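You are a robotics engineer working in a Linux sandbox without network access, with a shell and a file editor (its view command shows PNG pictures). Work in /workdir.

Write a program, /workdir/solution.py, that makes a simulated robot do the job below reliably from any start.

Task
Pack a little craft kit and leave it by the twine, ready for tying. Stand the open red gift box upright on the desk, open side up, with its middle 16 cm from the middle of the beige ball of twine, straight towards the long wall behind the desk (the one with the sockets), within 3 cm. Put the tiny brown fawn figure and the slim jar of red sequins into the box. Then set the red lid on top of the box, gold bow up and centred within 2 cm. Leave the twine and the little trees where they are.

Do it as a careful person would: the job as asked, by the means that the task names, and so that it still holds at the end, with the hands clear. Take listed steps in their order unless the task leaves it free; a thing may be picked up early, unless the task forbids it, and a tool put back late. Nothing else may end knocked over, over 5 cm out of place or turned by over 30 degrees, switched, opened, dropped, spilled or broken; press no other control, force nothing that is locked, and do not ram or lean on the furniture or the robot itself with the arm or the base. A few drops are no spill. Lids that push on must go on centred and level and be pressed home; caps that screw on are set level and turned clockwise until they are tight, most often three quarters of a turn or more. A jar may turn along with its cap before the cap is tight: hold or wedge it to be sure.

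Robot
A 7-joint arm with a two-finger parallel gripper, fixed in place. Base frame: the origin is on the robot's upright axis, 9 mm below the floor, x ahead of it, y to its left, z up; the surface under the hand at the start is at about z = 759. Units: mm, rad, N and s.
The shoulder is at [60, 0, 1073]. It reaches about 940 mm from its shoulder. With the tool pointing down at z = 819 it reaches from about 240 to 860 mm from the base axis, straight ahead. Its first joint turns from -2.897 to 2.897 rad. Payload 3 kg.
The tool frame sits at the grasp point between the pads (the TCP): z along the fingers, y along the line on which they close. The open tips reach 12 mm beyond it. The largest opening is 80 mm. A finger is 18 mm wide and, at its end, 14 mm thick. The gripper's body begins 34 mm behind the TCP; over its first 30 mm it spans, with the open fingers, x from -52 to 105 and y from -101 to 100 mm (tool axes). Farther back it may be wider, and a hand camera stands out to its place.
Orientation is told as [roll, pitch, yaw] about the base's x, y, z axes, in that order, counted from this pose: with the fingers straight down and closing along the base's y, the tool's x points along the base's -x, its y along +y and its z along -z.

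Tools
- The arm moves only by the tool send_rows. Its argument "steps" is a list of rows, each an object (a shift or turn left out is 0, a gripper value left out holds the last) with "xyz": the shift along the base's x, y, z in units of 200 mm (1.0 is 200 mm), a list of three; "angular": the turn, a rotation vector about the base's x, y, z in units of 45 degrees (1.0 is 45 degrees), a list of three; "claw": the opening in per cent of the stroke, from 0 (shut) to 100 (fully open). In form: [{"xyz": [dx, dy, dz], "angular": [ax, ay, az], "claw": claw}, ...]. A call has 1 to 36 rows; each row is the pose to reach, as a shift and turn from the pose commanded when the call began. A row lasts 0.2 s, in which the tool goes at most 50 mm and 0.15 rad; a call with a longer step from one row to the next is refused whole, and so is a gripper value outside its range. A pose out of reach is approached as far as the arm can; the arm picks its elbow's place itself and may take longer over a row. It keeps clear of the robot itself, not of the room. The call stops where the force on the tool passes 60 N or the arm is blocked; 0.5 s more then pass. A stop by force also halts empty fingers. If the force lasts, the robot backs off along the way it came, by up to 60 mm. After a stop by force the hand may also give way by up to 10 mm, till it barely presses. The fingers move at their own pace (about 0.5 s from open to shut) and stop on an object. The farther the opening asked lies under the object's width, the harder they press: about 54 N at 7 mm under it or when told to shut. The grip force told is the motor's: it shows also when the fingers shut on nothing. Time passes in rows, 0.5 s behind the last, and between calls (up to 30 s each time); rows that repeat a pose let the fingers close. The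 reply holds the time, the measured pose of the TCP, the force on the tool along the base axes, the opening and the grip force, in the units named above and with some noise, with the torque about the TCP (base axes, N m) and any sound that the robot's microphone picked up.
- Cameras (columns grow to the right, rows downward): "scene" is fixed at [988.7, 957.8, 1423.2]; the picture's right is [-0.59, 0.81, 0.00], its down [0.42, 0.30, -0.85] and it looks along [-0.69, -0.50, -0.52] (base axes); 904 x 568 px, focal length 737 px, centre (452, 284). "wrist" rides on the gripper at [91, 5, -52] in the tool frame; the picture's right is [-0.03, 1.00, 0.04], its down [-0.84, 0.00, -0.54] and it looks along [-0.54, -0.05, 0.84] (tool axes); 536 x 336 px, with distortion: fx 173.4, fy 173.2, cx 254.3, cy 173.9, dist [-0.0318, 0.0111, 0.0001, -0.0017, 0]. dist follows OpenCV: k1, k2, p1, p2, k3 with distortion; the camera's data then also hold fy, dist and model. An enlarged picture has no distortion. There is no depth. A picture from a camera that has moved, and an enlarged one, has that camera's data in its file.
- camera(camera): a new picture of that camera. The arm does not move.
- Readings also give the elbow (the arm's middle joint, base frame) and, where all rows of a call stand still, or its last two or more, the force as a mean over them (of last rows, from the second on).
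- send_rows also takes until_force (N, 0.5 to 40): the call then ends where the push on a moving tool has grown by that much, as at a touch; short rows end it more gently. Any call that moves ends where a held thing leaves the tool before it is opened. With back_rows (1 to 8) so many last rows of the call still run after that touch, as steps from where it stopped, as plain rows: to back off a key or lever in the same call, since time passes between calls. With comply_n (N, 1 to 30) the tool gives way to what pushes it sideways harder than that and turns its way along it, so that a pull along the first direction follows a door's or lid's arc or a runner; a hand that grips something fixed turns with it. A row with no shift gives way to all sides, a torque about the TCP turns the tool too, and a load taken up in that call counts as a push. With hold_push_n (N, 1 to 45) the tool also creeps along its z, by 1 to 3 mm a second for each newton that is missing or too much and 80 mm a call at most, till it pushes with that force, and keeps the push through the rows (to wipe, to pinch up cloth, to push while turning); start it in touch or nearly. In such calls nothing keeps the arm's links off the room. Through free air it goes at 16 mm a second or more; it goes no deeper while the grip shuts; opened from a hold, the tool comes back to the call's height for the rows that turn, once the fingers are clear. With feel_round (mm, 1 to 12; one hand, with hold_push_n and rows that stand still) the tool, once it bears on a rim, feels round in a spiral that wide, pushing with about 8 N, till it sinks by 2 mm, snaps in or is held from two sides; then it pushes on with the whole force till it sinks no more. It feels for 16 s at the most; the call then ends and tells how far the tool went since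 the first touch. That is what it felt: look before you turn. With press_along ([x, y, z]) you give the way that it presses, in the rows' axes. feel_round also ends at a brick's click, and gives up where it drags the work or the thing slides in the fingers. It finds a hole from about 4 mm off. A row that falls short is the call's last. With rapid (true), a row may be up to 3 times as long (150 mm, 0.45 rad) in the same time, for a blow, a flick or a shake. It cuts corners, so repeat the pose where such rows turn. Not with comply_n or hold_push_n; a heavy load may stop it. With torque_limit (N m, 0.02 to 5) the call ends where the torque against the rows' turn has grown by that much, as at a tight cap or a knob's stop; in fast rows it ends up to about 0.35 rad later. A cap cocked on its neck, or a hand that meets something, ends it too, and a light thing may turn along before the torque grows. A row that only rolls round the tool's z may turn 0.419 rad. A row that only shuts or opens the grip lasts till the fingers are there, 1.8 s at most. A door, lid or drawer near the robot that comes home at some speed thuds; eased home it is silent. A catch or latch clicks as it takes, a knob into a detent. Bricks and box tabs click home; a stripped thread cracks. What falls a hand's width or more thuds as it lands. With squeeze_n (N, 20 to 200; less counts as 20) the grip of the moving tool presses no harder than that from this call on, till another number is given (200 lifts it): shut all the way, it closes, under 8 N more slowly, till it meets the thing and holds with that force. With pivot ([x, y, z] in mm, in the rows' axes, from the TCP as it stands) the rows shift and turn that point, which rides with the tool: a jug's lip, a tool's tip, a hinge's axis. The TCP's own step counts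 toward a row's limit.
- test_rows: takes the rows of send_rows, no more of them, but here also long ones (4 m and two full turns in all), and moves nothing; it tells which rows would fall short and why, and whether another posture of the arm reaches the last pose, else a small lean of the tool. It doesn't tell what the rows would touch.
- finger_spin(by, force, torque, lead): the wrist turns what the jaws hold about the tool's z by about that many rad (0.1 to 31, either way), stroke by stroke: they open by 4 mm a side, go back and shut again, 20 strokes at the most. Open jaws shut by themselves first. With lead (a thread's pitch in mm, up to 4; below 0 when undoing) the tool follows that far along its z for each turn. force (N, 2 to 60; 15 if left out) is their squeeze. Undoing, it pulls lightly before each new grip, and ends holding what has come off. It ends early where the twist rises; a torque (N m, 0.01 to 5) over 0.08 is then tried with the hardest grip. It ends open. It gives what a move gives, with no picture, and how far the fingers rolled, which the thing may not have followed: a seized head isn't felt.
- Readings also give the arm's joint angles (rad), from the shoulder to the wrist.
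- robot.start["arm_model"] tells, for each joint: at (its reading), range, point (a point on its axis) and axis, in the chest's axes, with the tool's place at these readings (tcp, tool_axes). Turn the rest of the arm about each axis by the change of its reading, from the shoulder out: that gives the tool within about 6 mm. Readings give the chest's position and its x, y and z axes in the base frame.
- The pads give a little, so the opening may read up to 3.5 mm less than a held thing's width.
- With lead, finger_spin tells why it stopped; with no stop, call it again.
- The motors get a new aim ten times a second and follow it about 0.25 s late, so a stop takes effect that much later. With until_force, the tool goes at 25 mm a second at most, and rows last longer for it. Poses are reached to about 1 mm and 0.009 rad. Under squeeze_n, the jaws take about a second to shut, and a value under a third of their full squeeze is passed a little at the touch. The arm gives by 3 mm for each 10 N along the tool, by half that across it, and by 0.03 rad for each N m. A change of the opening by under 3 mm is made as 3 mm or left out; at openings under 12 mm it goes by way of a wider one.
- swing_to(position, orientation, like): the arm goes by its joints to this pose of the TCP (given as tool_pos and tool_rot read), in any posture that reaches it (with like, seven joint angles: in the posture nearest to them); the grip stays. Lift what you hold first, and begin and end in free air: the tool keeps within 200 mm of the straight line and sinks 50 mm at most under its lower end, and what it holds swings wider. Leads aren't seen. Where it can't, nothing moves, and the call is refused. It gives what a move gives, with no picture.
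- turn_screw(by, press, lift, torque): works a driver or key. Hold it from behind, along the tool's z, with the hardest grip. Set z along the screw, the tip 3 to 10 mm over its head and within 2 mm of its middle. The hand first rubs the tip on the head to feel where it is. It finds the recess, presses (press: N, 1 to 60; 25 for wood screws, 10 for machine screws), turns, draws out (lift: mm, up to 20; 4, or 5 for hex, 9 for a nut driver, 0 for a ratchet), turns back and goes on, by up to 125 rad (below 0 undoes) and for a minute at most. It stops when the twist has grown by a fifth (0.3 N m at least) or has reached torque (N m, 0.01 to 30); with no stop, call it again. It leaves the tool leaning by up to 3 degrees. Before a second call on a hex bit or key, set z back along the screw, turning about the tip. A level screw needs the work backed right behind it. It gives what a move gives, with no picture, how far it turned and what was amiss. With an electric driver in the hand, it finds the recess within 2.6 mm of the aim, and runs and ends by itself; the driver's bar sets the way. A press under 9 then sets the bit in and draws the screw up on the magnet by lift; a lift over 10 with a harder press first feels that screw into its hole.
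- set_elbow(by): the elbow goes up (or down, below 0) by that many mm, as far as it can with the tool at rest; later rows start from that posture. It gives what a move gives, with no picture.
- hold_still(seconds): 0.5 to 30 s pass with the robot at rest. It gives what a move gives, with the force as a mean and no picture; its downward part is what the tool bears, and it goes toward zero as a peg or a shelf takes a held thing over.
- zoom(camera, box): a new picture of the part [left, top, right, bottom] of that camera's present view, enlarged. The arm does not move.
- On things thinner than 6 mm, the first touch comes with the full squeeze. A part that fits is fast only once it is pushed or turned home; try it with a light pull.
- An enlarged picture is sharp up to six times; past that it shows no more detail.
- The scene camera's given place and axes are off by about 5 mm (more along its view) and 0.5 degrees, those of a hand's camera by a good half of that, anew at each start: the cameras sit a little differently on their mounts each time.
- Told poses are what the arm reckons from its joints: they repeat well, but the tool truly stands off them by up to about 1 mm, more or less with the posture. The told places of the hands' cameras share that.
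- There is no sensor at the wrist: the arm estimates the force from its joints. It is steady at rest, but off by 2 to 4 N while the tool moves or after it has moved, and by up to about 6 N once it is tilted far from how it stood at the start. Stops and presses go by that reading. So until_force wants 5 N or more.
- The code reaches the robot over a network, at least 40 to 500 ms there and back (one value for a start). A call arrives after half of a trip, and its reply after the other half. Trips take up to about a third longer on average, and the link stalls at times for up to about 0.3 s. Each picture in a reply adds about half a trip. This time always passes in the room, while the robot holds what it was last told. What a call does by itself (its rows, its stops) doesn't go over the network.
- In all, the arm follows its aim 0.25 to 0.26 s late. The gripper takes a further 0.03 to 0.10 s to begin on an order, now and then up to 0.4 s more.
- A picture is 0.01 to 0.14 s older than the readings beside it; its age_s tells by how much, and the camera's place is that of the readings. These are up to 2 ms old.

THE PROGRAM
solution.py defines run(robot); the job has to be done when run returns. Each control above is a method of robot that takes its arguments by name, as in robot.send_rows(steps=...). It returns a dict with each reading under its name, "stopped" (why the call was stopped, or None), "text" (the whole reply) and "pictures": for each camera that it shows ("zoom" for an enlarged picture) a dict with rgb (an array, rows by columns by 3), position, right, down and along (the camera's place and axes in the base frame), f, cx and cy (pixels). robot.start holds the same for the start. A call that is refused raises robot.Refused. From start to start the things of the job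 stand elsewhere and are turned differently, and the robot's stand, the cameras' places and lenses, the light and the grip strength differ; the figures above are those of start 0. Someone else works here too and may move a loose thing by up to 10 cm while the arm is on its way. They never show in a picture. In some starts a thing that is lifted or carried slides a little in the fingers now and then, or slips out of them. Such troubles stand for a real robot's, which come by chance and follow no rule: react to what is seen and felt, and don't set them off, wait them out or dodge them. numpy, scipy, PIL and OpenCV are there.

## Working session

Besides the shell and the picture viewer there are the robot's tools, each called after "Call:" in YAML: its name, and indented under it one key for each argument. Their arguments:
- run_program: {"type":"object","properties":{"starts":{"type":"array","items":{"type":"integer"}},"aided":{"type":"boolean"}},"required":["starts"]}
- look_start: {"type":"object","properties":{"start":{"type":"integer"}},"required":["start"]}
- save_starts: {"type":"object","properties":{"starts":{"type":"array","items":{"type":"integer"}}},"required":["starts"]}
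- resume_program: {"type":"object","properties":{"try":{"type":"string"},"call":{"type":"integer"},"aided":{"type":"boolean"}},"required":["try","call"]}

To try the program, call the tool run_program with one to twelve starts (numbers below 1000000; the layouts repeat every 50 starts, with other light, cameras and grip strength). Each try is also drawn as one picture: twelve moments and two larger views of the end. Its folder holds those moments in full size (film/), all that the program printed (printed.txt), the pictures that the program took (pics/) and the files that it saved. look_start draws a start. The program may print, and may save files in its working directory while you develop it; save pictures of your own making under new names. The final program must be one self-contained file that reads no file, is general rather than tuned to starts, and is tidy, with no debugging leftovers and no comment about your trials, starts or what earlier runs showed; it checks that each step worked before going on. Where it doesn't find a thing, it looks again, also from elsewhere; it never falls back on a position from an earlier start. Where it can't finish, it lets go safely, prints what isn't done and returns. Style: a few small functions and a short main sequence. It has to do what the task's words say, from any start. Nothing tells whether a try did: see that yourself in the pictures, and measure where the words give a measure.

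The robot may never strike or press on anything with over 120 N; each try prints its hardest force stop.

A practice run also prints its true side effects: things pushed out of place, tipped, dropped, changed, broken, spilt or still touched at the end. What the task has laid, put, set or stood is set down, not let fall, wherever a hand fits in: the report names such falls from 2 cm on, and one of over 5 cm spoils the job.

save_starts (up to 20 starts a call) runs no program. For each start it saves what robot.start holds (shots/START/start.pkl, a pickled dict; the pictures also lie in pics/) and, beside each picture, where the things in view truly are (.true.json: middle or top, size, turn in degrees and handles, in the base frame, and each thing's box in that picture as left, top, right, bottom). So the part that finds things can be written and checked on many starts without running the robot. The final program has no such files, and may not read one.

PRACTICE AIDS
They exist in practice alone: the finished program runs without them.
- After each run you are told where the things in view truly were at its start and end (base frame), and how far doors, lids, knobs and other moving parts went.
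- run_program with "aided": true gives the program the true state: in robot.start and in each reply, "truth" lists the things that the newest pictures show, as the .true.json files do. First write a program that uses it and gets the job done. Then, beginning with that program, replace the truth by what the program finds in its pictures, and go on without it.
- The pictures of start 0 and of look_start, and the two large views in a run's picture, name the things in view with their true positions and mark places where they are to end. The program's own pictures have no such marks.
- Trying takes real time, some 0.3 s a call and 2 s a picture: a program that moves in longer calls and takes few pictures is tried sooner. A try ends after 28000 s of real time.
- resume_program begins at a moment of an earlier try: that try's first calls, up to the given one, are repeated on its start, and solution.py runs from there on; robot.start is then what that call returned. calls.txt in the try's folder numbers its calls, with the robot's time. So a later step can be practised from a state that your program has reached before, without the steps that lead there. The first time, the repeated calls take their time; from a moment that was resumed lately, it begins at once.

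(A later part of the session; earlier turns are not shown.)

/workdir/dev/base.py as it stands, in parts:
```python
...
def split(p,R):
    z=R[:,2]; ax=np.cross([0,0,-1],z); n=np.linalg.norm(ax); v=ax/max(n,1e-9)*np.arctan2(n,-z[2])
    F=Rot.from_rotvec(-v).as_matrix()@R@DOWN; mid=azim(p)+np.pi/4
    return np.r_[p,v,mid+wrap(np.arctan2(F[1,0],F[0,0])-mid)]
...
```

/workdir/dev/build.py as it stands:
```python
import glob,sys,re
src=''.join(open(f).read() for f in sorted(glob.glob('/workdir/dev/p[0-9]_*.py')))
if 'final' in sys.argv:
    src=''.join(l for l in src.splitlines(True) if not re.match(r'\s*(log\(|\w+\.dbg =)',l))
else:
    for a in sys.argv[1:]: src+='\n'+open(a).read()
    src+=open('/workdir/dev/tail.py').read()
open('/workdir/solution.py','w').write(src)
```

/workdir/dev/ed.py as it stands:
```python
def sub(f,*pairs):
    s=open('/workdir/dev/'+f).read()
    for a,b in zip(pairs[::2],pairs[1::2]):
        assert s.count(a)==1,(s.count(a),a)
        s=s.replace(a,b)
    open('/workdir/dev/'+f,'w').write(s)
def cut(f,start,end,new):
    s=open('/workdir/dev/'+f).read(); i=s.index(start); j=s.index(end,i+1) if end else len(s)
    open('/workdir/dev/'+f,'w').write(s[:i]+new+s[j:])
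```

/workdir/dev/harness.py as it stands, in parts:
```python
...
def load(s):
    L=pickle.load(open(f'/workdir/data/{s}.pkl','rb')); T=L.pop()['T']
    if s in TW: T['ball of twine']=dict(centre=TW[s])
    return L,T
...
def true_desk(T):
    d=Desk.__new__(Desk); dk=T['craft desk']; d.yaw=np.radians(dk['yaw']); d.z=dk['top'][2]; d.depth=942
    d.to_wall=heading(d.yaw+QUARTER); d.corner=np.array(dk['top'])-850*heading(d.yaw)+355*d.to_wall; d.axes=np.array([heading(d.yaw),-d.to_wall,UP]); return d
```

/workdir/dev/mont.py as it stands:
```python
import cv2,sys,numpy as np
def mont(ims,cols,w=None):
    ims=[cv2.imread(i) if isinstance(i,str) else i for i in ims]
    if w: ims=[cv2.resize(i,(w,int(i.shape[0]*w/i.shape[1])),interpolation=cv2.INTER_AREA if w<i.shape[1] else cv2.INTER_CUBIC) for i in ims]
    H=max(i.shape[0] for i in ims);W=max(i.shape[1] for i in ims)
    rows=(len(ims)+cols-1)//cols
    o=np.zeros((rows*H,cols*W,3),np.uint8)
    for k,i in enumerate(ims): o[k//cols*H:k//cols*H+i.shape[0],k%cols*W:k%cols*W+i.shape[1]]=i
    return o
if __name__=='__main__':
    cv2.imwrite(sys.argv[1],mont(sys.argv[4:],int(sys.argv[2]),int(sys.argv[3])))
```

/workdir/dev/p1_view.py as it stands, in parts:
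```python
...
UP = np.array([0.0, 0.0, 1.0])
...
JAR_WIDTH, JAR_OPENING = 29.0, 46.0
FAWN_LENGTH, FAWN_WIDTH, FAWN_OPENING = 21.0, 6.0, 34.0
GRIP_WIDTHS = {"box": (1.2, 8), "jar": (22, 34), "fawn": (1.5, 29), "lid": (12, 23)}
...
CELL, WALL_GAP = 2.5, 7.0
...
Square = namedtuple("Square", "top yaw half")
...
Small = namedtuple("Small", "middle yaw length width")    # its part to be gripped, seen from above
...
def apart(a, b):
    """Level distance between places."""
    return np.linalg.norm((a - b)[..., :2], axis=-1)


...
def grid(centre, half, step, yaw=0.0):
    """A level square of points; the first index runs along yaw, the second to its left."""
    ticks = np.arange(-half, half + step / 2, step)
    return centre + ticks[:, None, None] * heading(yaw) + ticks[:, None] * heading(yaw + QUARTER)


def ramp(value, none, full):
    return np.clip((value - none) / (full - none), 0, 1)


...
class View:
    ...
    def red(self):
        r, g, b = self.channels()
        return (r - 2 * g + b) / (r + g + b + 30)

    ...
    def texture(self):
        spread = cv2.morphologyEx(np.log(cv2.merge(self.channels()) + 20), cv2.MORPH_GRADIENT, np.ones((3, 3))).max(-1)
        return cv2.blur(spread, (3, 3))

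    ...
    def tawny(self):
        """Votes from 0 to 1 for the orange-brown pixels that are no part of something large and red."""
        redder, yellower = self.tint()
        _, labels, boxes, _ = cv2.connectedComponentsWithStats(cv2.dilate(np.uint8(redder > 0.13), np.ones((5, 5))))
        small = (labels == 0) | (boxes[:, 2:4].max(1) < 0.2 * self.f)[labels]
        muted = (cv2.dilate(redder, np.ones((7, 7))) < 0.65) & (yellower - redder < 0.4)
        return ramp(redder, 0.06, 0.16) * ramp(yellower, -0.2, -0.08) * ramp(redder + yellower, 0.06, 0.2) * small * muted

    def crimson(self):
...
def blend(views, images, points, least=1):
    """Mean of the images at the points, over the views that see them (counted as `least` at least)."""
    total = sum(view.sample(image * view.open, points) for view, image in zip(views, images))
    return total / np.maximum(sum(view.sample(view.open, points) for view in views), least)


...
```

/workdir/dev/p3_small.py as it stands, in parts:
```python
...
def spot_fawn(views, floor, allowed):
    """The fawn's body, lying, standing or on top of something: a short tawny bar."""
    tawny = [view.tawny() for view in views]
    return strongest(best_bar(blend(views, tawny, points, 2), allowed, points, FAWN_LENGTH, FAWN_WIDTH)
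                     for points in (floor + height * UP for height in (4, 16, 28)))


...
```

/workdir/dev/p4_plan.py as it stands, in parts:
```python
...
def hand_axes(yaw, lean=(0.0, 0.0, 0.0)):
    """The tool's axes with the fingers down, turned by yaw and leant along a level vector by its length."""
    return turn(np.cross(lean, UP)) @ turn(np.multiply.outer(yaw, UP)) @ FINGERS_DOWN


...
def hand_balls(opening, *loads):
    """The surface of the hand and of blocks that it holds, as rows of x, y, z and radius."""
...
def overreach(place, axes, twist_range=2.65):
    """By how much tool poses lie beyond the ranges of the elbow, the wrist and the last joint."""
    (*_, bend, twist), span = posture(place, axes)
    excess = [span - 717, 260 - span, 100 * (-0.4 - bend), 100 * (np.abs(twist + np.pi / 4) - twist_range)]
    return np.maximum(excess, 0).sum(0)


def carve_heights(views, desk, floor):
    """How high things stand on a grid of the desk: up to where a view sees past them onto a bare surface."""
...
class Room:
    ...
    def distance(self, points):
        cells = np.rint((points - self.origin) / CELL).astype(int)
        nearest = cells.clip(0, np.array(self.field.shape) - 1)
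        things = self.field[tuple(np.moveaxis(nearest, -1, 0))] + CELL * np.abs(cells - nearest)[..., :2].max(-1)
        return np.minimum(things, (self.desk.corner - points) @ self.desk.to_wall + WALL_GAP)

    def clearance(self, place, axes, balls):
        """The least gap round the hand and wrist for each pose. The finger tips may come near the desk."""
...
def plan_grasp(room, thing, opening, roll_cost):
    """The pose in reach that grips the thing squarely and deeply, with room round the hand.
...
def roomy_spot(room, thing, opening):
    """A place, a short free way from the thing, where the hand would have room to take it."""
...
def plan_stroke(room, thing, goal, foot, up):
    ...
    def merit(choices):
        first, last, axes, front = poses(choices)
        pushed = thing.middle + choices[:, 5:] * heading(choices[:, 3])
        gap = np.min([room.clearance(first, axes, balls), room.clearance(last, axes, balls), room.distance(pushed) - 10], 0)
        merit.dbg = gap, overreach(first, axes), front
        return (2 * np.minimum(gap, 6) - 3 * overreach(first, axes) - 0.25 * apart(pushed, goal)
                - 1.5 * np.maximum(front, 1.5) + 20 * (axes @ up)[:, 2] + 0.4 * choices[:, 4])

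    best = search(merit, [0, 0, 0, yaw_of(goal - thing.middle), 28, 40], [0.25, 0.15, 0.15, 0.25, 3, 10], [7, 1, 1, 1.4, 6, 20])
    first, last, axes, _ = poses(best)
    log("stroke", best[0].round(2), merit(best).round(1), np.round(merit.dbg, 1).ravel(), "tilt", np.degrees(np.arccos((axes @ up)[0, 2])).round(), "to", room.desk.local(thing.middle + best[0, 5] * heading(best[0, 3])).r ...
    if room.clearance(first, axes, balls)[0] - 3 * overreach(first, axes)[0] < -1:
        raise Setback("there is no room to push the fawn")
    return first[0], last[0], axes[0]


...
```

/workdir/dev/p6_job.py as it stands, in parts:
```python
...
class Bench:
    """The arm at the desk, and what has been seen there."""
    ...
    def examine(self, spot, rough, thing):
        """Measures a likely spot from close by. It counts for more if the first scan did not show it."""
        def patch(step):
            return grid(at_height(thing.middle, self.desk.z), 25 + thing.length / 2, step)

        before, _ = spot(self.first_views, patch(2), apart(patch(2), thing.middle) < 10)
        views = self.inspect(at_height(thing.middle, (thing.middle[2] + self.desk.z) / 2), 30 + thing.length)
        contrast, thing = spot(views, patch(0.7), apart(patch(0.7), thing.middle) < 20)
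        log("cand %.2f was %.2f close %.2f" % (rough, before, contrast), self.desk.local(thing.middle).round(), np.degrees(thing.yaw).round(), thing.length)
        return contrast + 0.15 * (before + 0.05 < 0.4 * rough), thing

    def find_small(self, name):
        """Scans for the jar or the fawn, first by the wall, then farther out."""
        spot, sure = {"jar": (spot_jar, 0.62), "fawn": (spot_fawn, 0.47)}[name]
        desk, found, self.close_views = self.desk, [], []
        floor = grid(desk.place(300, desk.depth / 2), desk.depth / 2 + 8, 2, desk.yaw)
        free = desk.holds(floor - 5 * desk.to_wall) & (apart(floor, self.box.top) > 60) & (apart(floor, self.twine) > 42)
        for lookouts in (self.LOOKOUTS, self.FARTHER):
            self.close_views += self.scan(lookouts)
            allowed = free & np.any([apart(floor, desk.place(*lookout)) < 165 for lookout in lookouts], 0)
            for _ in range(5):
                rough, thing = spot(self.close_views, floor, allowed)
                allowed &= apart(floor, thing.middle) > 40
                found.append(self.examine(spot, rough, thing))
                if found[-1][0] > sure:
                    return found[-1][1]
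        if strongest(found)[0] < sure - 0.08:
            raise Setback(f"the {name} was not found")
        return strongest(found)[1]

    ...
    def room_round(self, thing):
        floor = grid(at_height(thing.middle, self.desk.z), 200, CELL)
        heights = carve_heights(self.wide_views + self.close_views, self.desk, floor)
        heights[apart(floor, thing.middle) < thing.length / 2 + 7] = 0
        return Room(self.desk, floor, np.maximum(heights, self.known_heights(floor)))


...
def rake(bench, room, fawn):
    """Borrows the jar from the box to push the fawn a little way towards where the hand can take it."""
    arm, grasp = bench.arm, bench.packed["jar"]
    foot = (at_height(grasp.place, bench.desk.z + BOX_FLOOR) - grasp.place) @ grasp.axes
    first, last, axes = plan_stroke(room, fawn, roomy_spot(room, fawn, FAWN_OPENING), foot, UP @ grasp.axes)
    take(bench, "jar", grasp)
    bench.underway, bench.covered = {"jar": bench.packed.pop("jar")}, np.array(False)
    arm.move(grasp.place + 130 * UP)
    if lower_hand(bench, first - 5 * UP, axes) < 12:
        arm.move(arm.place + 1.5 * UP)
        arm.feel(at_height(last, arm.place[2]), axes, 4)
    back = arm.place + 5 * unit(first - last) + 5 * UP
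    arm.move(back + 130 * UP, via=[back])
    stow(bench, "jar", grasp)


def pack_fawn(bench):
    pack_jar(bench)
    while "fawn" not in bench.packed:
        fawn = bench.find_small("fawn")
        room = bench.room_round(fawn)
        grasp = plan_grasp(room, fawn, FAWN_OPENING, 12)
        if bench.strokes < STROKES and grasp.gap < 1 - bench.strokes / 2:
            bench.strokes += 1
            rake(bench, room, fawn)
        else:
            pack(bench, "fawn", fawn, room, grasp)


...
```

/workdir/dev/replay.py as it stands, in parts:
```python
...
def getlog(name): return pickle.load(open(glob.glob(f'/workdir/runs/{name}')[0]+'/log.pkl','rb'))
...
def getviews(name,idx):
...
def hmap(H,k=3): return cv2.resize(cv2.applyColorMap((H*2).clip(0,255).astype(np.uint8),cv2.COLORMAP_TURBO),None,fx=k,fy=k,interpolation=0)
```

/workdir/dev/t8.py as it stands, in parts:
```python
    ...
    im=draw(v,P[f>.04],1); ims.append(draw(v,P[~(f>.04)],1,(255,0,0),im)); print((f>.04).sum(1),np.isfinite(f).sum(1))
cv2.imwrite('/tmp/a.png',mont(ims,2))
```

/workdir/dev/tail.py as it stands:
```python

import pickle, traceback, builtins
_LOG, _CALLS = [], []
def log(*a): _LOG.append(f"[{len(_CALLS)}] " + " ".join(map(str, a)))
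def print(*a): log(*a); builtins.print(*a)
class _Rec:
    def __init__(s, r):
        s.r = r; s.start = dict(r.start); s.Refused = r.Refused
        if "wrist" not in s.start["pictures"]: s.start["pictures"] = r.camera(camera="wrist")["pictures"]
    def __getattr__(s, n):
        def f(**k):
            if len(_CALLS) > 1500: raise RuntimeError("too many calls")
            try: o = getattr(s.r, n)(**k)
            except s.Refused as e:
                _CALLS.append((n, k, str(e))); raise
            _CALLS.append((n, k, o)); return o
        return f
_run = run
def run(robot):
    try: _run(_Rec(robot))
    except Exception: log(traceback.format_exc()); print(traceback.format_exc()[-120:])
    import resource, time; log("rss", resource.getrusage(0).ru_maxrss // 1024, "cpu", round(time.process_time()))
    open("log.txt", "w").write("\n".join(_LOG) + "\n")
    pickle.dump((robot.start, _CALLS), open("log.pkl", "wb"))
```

```bash
cd /workdir/dev && cat > /tmp/t.py <<'E'
from replay import *
from mont import mont
st,C=getlog('037_start15')
z=[i for i,c in enumerate(C,1) if c[0]=='zoom']
idx=[]
for e,n in ((197,1),(269,3),(1013,1),(1161,3),(330,1),(442,1)): idx+=[i for i in z if i<=e][-n:]
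V=getviews('037_start15',idx)
ims=[]
for v in V:
    a=v.rgb[...,::-1].copy(); cv2.putText(a,str(v.i),(5,20),0,.6,(255,0,0),2)
    ims+=[a,cv2.cvtColor(np.uint8(255*v.tawny()),8)]
cv2.imwrite('/tmp/a.png',mont(ims,4,400))
E
PYTHONPATH=$PYTHONPATH:. python3 /tmp/t.py
```

```text
(no output)
```

View /tmp/a.png

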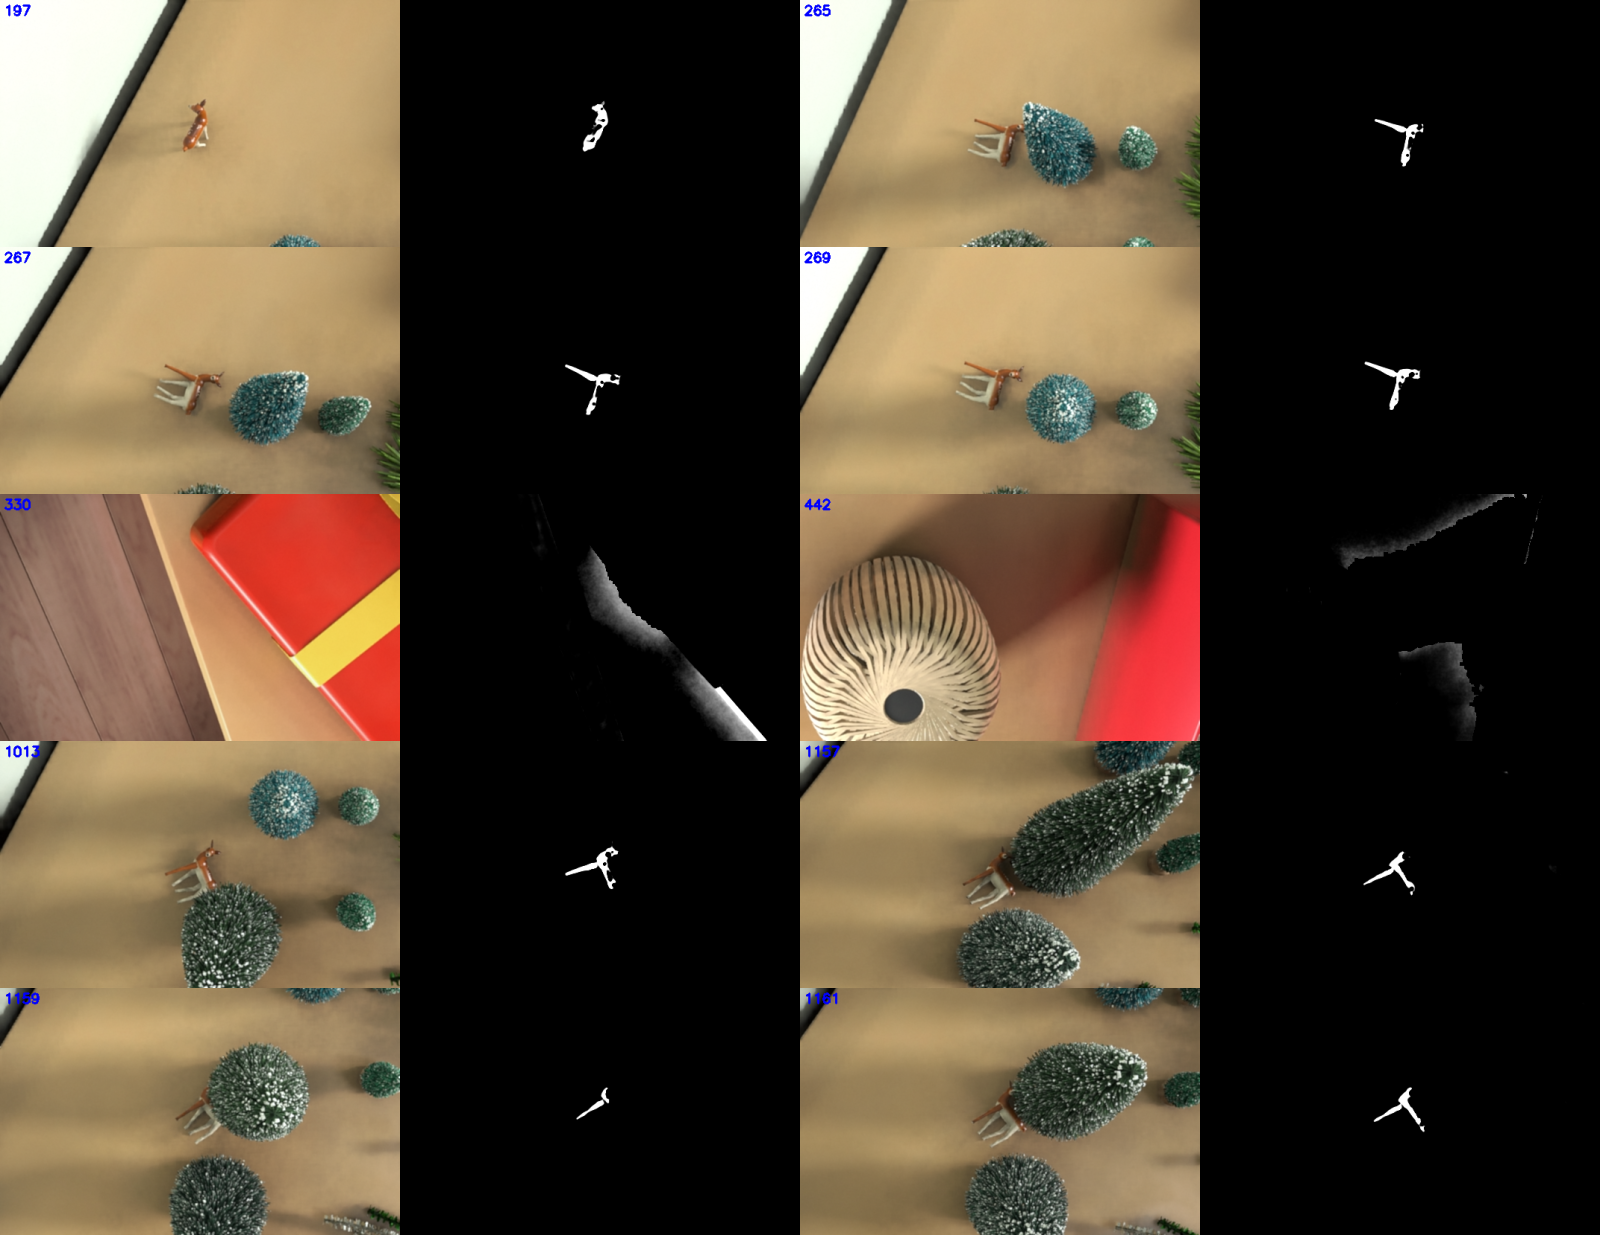

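```bash
cd /workdir/dev && cat > t10.py <<'E'
from replay import *
import re
def room_at(name,last):
    s=int(name.split('start')[1]); L,T=load(s%50); d=true_desk(T); txt=open(f'/workdir/runs/{name}/log.txt').read()
    st,C=getlog(name); z=[i for i,c in enumerate(C,1) if c[0]=='zoom' and i<=last]
    m=re.findall(r'\[%d\] cand.*\[(.*)\] (\S+)'%last,txt)[0]; fw=Small(d.place(*map(float,m[0].split())),np.radians(float(m[1])),21,6)
    b=Bench.__new__(Bench); b.desk=d; b.wide_views=getviews(name,z[:5]); b.close_views=getviews(name,z[-19:-3]); b.packed={}
    g=lambda p:np.array(list(map(float,re.findall(p,txt)[-1].split())))
    b.twine=g(r'twine \[(.*)\]'); b.box=Square(g(r'box \[(.*)\]'),d.yaw,64)
    return d,fw,b.room_round(fw),b
if __name__=='__main__':
    d,fw,room,b=room_at(sys.argv[1],int(sys.argv[2])); balls=hand_balls(34)
    rng=np.random.default_rng(0); ch=np.c_[rng.uniform(-3.2,3.2,6000),rng.uniform(-.9,.9,(6000,2))]; AX=hand_axes(ch[:,0],np.c_[ch[:,1:],0*ch[:,0]])
    A=range(130,420,15); print('   ',*['%3d'%a for a in A])
    for off in range(20,200,15):
        row=[]
        for al in A:
            p=d.place(al,off,4)
            if room.distance(p)<5: row.append('  #'); continue
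            place=(p-4*AX[...,2])*[1,1,0]+(d.z+17)*UP; ok=np.where(overreach(place,AX)==0)[0][:900]
            row.append('%3d'%room.clearance(place[ok],AX[ok],balls).max() if len(ok) else '  .')
        print('%3d'%off,*row)
E
export OMP_NUM_THREADS=1; python3 t10.py 037_start15 197 & python3 t10.py 037_start8 $(grep -m2 cand /workdir/runs/037_start8/log.txt | tail -1 | sed -E 's/\[([0-9]+)\].*/\1/') > /tmp/o8; wait; cat /tmp/o8; grep -hE "cand|roomy|stroke|grasp gap" /workdir/runs/037_start{8,13}/log.txt | sed -E 's/  */ /g; s/ lean.*//; s/stroke.*tilt/stroke/'| tr '\n' ';'
```

```text
    130 145 160 175 190 205 220 235 250 265 280 295 310 325 340 355 370 385 400 415
 20  -9 -10  -7  -6 -10  -6 -11 -12 -27   .   .   .   .   .   .   .   .   .   .   .
 35  -5  -5   1   1  -5  -5  -5 -12  -9 -17   .   .   .   .   .   .   .   .   .   .
 50   2   3  10   8  -5  -5  -5  -3  -7  -7  -9   .   .   .   .   .   .   .   .   .
 65   7   7  10   2  -2  -6  -7 -10  -7  -7  -7 -16   .   .   .   .   .   .   .   #
 80   7   3  -2  -5  -8 -11 -12 -11   #  -5  -7  -8  -8   .   .   .   .   .   .   #
 95  -7   #   #   #   #   #   #   #   #   #  -7  -5  -8  -9   .   .   .   .   .   #
110   #   #   #   #   #   #   #  -7   #   #  -6  -5  -4  -7   .   .   .   .   .   .
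125  -9   #   # -10   #   #  -5  -7  -5   #  -5  -7  -2  -2  -5   .   .   .   .   .
140 -10 -10  -2  -5  -3  -3   #   #  -5  -3   #  -7  -3  -3  -5  -9   .   .   .   .
155   #  -2  -2   5  -2  -3  -2   2   #   #   #   #   #  -2   #   #  -5   .   .   .
170   #   1   4   #  -2   2  -2  -2   #   #   #   #   #  -2   #   #  -3 -11   #   .
185   7   2   2   #   2   2   2  -2   #   #   #   #   #  -2   #   #   2  -9   #   .
    130 145 160 175 190 205 220 235 250 265 280 295 310 325 340 355 370 385 400 415
 20 -12 -11  -9  -7  -9  -6 -15 -14 -16   .   .   .   .   .   .   .   .   .   .   .
 35  -6  -5   1   1  -5  -4 -12 -11 -10 -11   .   .   .   .   .   .   .   .   .   .
 50  -2   2   4   1  -6  -9  -9 -10  -7  -7  -9   .   .   .   .   .   .   .   .   #
 65   2   3   0   0  -5  -8 -10 -12  -7  -8  -8  -9   .   .   .   .   .   .   .   #
 80   3  -2  -7  -9   #   # -11 -12   #  -7  -8  -9  -9   .   .   .   .   .   .   #
 95   #   #   #   #   #   #   #   #   #   #  -7  -7  -7 -10   .   .   .   .   .   .
110   #   #   #   #   #   #   #  -9   #   #  -8  -5  -5  -5  -9   .   .   .   .   .
125   #   #   # -12   #   #  -5  -7  -7   #  -7  -5  -2  -7 -10 -11   .   .   .   .
140 -12 -10  -2  -4  -3  -5   #   #  -5   #   #   #  -2  -5   #   #   #   #   #   .
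155  -2  -2   #  -2  -2  -3  -4  -2   #   #   #   #   #  -2   #   #   #   #   #   .
170  -1  -2   #   #   #  -2  -2  -2   #   #   #   #   #  -3   #   #   #   #   #   .
185  -2   #   #   #   #  -5   2  -3   #   #   #   #   #  -2   #   #   #   #   #   .
[126] cand 0.54 was 0.51 close 0.91 [299. 95. 75.] 0.0 29.0;[126] grasp gap 12.5 mid [-0. 0. 6.];[195] cand 0.29 was 0.20 close 0.56 [286. 41. 16.] 69.0 21.0;[195] grasp gap -6.7 mid [-3. -1. 12.];[195] roomy [157. 61. 16.] [9.2];[195] stroke 23.0 to [227. 47. 16.];[264] cand 0.23 was 0.00 close 0.43 [246. 17. 4.] 143.0 21.0;[264] grasp gap -15.5 mid [-5. -0. 12.];[264] roomy [155. 55. 4.] [9.9];[264] stroke 24.0 to [186. 25. 4.];[332] cand 0.26 was 0.00 close 0.44 [180. 26. 4.] 143.0 21.0;[332] grasp gap -1.8 mid [-1. 1. 13.];[332] roomy [112. 82. 4.] [13.2];[332] stroke 15.0 to [125. 48. 4.];[400] cand 0.25 was 0.00 close 0.45 [131. 55. 4.] 126.0 21.0;[400] grasp gap 4.3 mid [ 1. -1. 10.];[126] cand 0.49 was 0.53 close 0.90 [294. 84. 75.] 0.0 29.0;[126] grasp gap 12.2 mid [-0. 0. 5.];[195] cand 0.45 was 0.32 close 0.63 [352. 84. 16.] 34.0 21.0;[195] grasp gap -13.1 mid [ 2. 1. 12.];[195] roomy [314. 120. 16.] [7.5];[195] stroke 23.0 to [314. 120. 16.];[267] cand 0.46 was 0.00 close 0.68 [321. 125. 16.] 34.0 21.0;[267] grasp gap 4.3 mid [ 2. -0. 4.];
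```

```bash
cd /workdir/dev && cat > t11.py <<'E'
from t10 import *
import harness
harness.log=lambda *a:None
d,fw,room,b=room_at(sys.argv[1],int(sys.argv[2])); balls=hand_balls(34)
A=range(265,360,15); print('   ',*['%3d'%a for a in A])
for off in range(50,160,15):
    row=[]
    for al in A:
        p=d.place(al,off,4)
        if room.distance(p)<3: row.append('  #'); continue
        row.append('%3d'%plan_grasp(room,Small(p,0,6,6),34,12).gap)
    print('%3d'%off,*row)
floor=grid(d.place(280,130),150,CELL,d.yaw); H=carve_heights(b.wide_views+b.close_views,d,floor)
fine=grid(d.place(280,130,5),150,CELL/5,d.yaw); V=b.close_views[1::2]
im=np.stack([blend(V,[v.rgb[...,k] for v in V],fine) for k in (2,1,0)],-1).astype(np.uint8)
cv2.imwrite(f'/tmp/h{sys.argv[1][-1]}.png',np.hstack([hmap(H,5)[:600,:600],im[:600,:600]]))
E
export OMP_NUM_THREADS=1; python3 t11.py 037_start15 197 & python3 t11.py 037_start8 195 > /tmp/o8; wait; cat /tmp/o8; python3 -c "
import cv2,numpy as np
cv2.imwrite('/tmp/a.png',np.vstack([cv2.imread('/tmp/h5.png'),cv2.imread('/tmp/h8.png')]))"
```

```text
    265 280 295 310 325 340 355
 50  -5  -8 -31 -70 -98 -123 -155
 65  -7  -5  -9 -40 -69 -95 -133
 80  -5  -7  -5  -7 -29 -60 -97
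 95   #  -5  -6  -3  -5 -32 -63
110   #  -5  -5  -2  -2  -7 -37
125   #  -5  -6   2   2  -2 -14
140  -2   #  -5   2  -2  -4  -2
155   #   #   #   #   2   #   #
    265 280 295 310 325 340 355
 50  -5  -7 -19 -50 -80 -107 -138
 65  -8  -5  -6 -17 -47 -77 -113
 80  -7  -7  -5  -7 -12 -42 -77
 95   #  -7  -5  -5  -7 -14 -44
110   #  -7  -4  -3  -3  -5 -18
125   #  -5  -6   3  -8  -9 -10
140   #   #   #   2  -4   #   #
155   #   #   #   2   1   #   #
```

View /tmp/a.png

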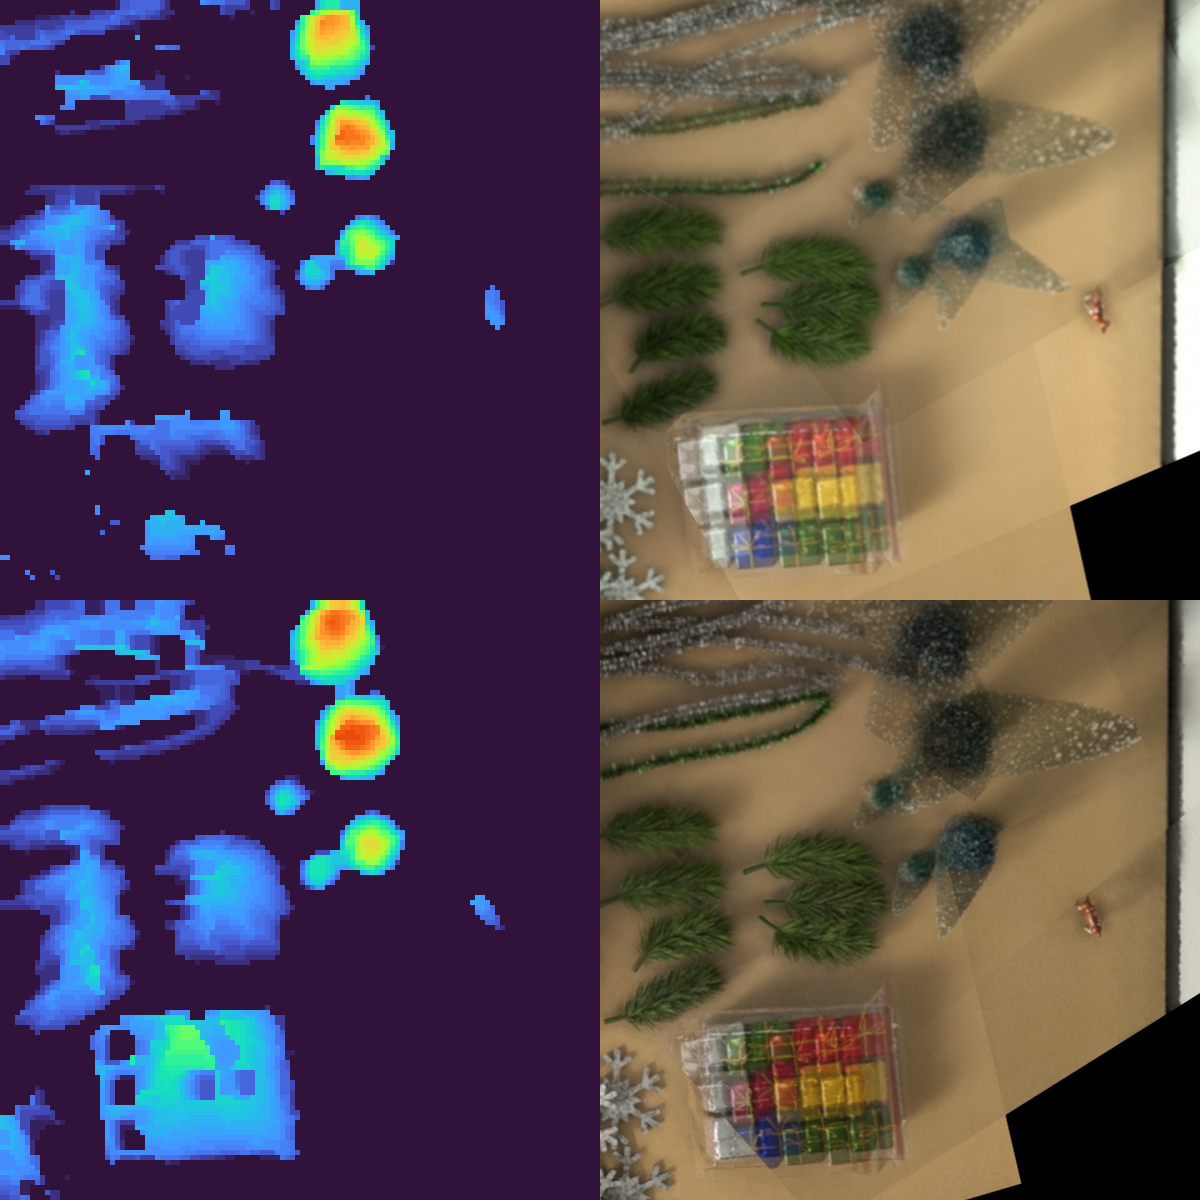

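```bash
cd /workdir/dev && cat > /tmp/e.py <<'E'
from ed import *
sub('p1_view.py','''        """Votes from 0 to 1 for the orange-brown pixels that are no part of something large and red."""''','''        """Votes from 0 to 1 for the orange-brown pixels that are no part of something large and red, nor of its glow."""''',
'''        return ramp(redder, 0.06, 0.16) * ramp(yellower, -0.2, -0.08) * ramp(redder + yellower, 0.06, 0.2) * small * muted
''','''        sharp = ndimage.white_tophat(redder, int(0.06 * self.f)) > 0.06
        votes = ramp(redder, 0.06, 0.16) * ramp(yellower, -0.2, -0.08) * ramp(redder + yellower, 0.06, 0.2)
        return votes * (small & muted & sharp)
''')
sub('p4_plan.py','''                - 1.5 * np.maximum(front, 1.5) + 20 * (axes @ up)[:, 2] + 0.4 * choices[:, 4])
''','''                + 0.15 * np.minimum(room.distance(pushed), 40)
                - 1.5 * np.maximum(front, 1.5) + 20 * (axes @ up)[:, 2] + 0.4 * choices[:, 4])
''','28, 40], [0.25, 0.15, 0.15, 0.25, 3, 10], [7, 1, 1, 1.4, 6, 20])','28, 30], [0.25, 0.15, 0.15, 0.25, 3, 10], [7, 1, 1, 1.4, 6, 14])')
sub('p1_view.py','FAWN_LENGTH, FAWN_WIDTH, FAWN_OPENING = 21.0, 6.0, 34.0','FAWN_LENGTH, FAWN_WIDTH, FAWN_OPENINGS = 21.0, 6.0, (42.0, 34.0)')
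sub('p6_job.py','roomy_spot(room, fawn, FAWN_OPENING)','roomy_spot(room, fawn, min(FAWN_OPENINGS))',
'''        grasp = plan_grasp(room, fawn, FAWN_OPENING, 12)
''','''        grasp = max((plan_grasp(room, fawn, opening, 12) for opening in FAWN_OPENINGS), key=lambda grasp: min(grasp.gap, 2))
''')
E
PYTHONPATH=$PYTHONPATH:. python3 /tmp/e.py; cat > t12.py <<'E'
# all fawn candidates of recorded runs, rescored
from replay import *
import re
for name in sys.argv[1:]:
    L,T=load(int(name.split('start')[1])); d=true_desk(T); out=[]
    C=[(int(a),float(q),np.array(list(map(float,b.split())))) for a,q,b in re.findall(r'\[(\d+)\] cand.*close (\S+) \[(.*)\] \S+ 21.0',open(f'/workdir/runs/{name}/log.txt').read())]
    C=[c for c in C if c[1]>0.1]
    C=[c for k,c in enumerate(C) if not any(apart(c[2],e[2])<8 for e in C[:k])]
    V=getviews(name,[i for c in C for i in range(c[0]-8,c[0]+1)])
    for i,q,p in C:
        W=[v for v in V if v.i<=i][-(2 if p[1]>280 else 3):]; P=grid(d.place(*p[:2]),35,0.7)
        out.append('%d,%d:%.2f>%.2f'%(*p[:2],q,spot_fawn(W,P,apart(P,d.place(*p))<20)[0]))
    print(name,*out)
E
export OMP_NUM_THREADS=1; python3 t12.py 037_start15 032_start14 > /tmp/o8 & python3 t7.py f; wait; cat /tmp/o8
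```

```text
start11 [ 27. 235.  14.] rough 0.50 decoy 0.07 [355. 150.   4.] close 0.39 [  2.   4. -10.] 17 2.9s
start11 [ 59. 496.  14.] rough 0.32 decoy 0.07 [357. 150.   4.] close 0.59 [0. 2. 2.] 69 3.0s
start11 [208. 346.   8.] rough 0.17 decoy 0.08 [359. 150.   4.] close 0.43 [-0. -3. -4.] 138 2.8s
start16 [23. 96. 14.] rough 0.40 decoy 0.10 [157. 128.   4.] close 0.57 [-0.  2.  2.] 109 2.6s
start16 [ 98. 538.   4.] rough 0.32 decoy 0.09 [201. 114.   4.] close 0.52 [-0. -5.  0.] 172 2.9s
start16 [253. 254.  14.] rough 0.22 decoy 0.12 [201. 114.   4.] close 0.45 [-3.  3.  2.] 40 2.9s
start17 [325. 102.  13.] rough 0.45 decoy 0.11 [425. 432.   4.] close 0.56 [1. 2. 3.] 92 3.0s
start17 [206. 647.   4.] rough 0.29 decoy 0.12 [423. 444.  16.] close 0.44 [-3.  4.  0.] 57 3.0s
start17 [227. 568.   4.] rough 0.27 decoy 0.12 [423. 444.  16.] close 0.45 [-3.  2.  0.] 57 2.8s
start9 [229.  38.  14.] rough 0.36 decoy 0.11 [199. 112.   4.] close 0.60 [ 2. -2.  2.] 63 3.1s
start15 [284.  35.  15.] rough 0.14 decoy 0.08 [409. 154.   4.] close 0.52 [-1.  1.  1.] 52 2.0s
start15 [262.  68.   4.] rough 0.11 decoy 0.07 [395. 150.  16.] close 0.30 [-0.  0.  0.] 40 2.0s
start8 [252.  15.   4.] rough 0.20 decoy 0.07 [199. 110.   4.] close 0.45 [-2.  4.  0.] 138 1.8s
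start8 [203.  36.   4.] rough 0.20 decoy 0.07 [189. 106.   4.] close 0.45 [-3.  4.  0.] 143 2.0s
start8 [165.  67.   4.] rough 0.24 decoy 0.07 [ 87. 138.   4.] close 0.45 [-5. -1.  0.] 149 2.0s
027_start15 284,35:0.52 517,361:0.00 381,402:0.00 383,453:0.00 262,70:0.29 396,146:0.03 339,764:0.00 388,909:0.13 376,498:0.00 490,596:0.00 430,628:0.09 387,211:0.06 454,867:0.00 376,514:0.00 275,945:0.01
027_start8 286,41:0.57 393,147:0.02 109,288:0.11 252,15:0.45 243,460:0.00 203,36:0.45 165,67:0.45
028_start9
028_start11
028_start16
028_start17
037_start15 283,36:0.51>0.52 251,69:0.39>0.38 345,927:0.29>0.13 465,586:0.17>0.37 430,593:0.32>0.40 473,558:0.11>0.00 445,583:0.31>0.39 542,548:0.24>0.24 212,81:0.43>0.44 180,92:0.33>0.33 525,555:0.14>0.22
032_start14 358,96:0.56>0.58 355,104:0.49>0.50 366,86:0.44>0.46 466,651:0.34>0.34 335,119:0.48>0.48 318,122:0.51>0.51
```

```bash
cd /workdir/dev && cat > /tmp/t.py <<'E'
from replay import *
from mont import mont
for a in sys.argv[1:]: exec(open(a).read())
V=getviews('037_start15',[332,334,440,442,794,796,808])+getviews('032_start14',[374,376])
ims=[]
for v in V:
    a=v.rgb[...,::-1].copy(); cv2.putText(a,str(v.i),(5,20),0,.6,(255,0,0),2)
    ims+=[a,cv2.cvtColor(np.uint8(255*v.tawny()),8)]
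cv2.imwrite('/tmp/a.png',mont(ims,6,266))
E
PYTHONPATH=$PYTHONPATH:. python3 /tmp/t.py
```

```text
(no output)
```

View /tmp/a.png

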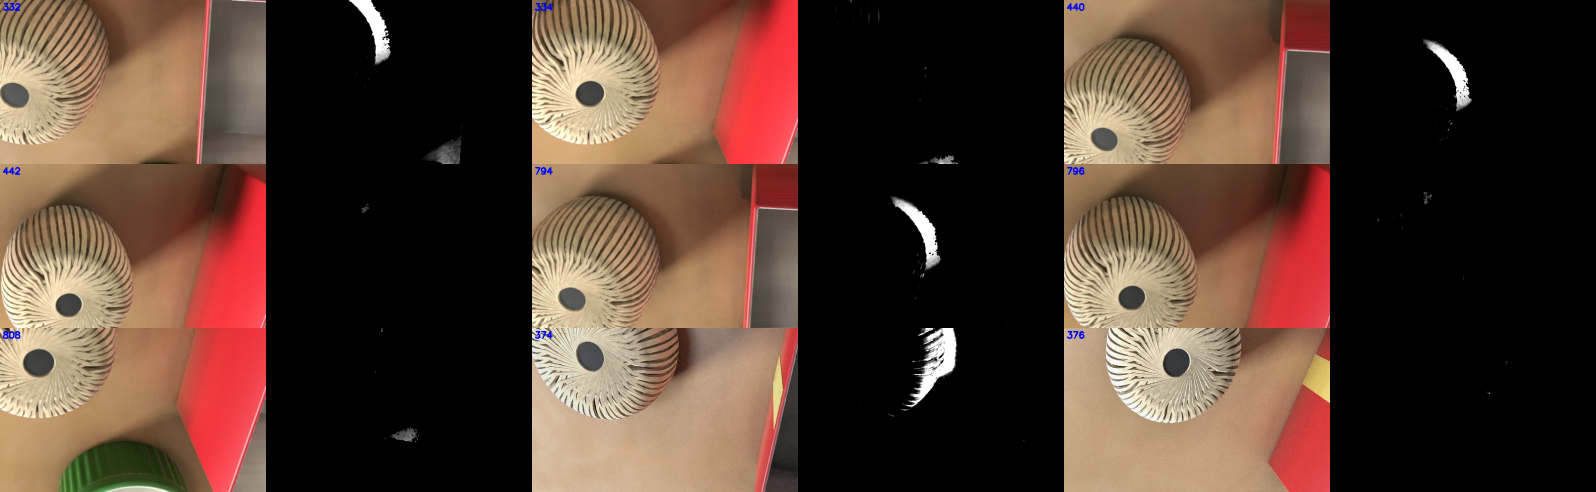

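```bash
cd /workdir/dev && cat > /tmp/e.py <<'E'
from ed import *
sub('p1_view.py','sharp = ndimage.white_tophat(redder, int(0.06 * self.f)) > 0.06','sharp = cv2.dilate(self.texture(), np.ones((7, 7))) > 0.11')
sub('p6_job.py','(before + 0.05 < 0.4 * rough)','(before < 0.4 * rough)','(apart(floor, self.twine) > 42)\n        for','(apart(floor, self.twine) > 90)\n        for')
E
PYTHONPATH=$PYTHONPATH:. python3 /tmp/e.py; export OMP_NUM_THREADS=1; python3 t12.py 037_start15 032_start14 > /tmp/o8 & python3 t7.py f | sed -E 's/  */ /g' | head -17; wait; cat /tmp/o8; python3 build.py
```

```text
start11 [ 27. 235. 14.] rough 0.50 decoy 0.07 [357. 150. 4.] close 0.39 [ 2. 4. -10.] 17 2.8s
start11 [ 59. 496. 14.] rough 0.32 decoy 0.07 [359. 150. 4.] close 0.59 [0. 2. 2.] 69 2.9s
start11 [208. 346. 8.] rough 0.17 decoy 0.09 [ 3. 834. 28.] close 0.43 [-0. -3. -4.] 138 3.0s
start16 [23. 96. 14.] rough 0.40 decoy 0.10 [157. 128. 4.] close 0.57 [-0. 2. 2.] 109 2.5s
start16 [ 98. 538. 4.] rough 0.32 decoy 0.09 [201. 114. 4.] close 0.52 [-0. -5. 0.] 172 2.9s
start16 [253. 254. 14.] rough 0.22 decoy 0.12 [201. 114. 4.] close 0.45 [-3. 3. 2.] 40 2.8s
start17 [325. 102. 13.] rough 0.45 decoy 0.13 [423. 444. 16.] close 0.56 [1. 2. 3.] 92 2.8s
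start17 [206. 647. 4.] rough 0.29 decoy 0.13 [423. 446. 16.] close 0.44 [-3. 4. 0.] 57 2.8s
start17 [227. 568. 4.] rough 0.27 decoy 0.13 [423. 446. 16.] close 0.45 [-3. 2. 0.] 57 3.0s
start9 [229. 38. 14.] rough 0.37 decoy 0.11 [525. 410. 4.] close 0.60 [ 2. -2. 2.] 63 2.6s
start15 [284. 35. 15.] rough 0.14 decoy 0.08 [409. 154. 4.] close 0.52 [-1. 1. 1.] 52 1.9s
start15 [262. 68. 4.] rough 0.11 decoy 0.08 [371. 462. 28.] close 0.30 [-0. 0. 0.] 40 2.0s
start8 [252. 15. 4.] rough 0.21 decoy 0.08 [353. 446. 16.] close 0.45 [-2. 4. 0.] 138 1.9s
start8 [203. 36. 4.] rough 0.20 decoy 0.10 [375. 456. 4.] close 0.45 [-3. 4. 0.] 143 2.0s
start8 [165. 67. 4.] rough 0.24 decoy 0.10 [509. 376. 28.] close 0.45 [-5. -1. 0.] 149 2.0s
027_start15 284,35:0.52 517,361:0.00 381,402:0.00 383,453:0.00 262,70:0.29 396,146:0.03 339,764:0.00 388,909:0.10 376,498:0.00 490,596:0.00 430,628:0.06 387,211:0.06 454,867:0.00 376,514:0.00 275,945:0.00
027_start8 286,41:0.57 393,147:0.02 109,288:0.11 252,15:0.45 243,460:0.00 203,36:0.45 165,67:0.45
037_start15 283,36:0.51>0.52 251,69:0.39>0.38 345,927:0.29>0.03 465,586:0.17>0.12 430,593:0.32>0.15 473,558:0.11>0.02 445,583:0.31>0.14 542,548:0.24>0.11 212,81:0.43>0.44 180,92:0.33>0.33 525,555:0.14>0.10
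032_start14 358,96:0.56>0.58 355,104:0.49>0.50 366,86:0.44>0.46 466,651:0.34>0.34 335,119:0.48>0.48 318,122:0.51>0.51
```

```bash
cd /workdir/dev && sed -i 's/(spot_fawn, 0.47)/(spot_fawn, 0.44)/' p6_job.py && python3 build.py
```

```text
(no output)
```

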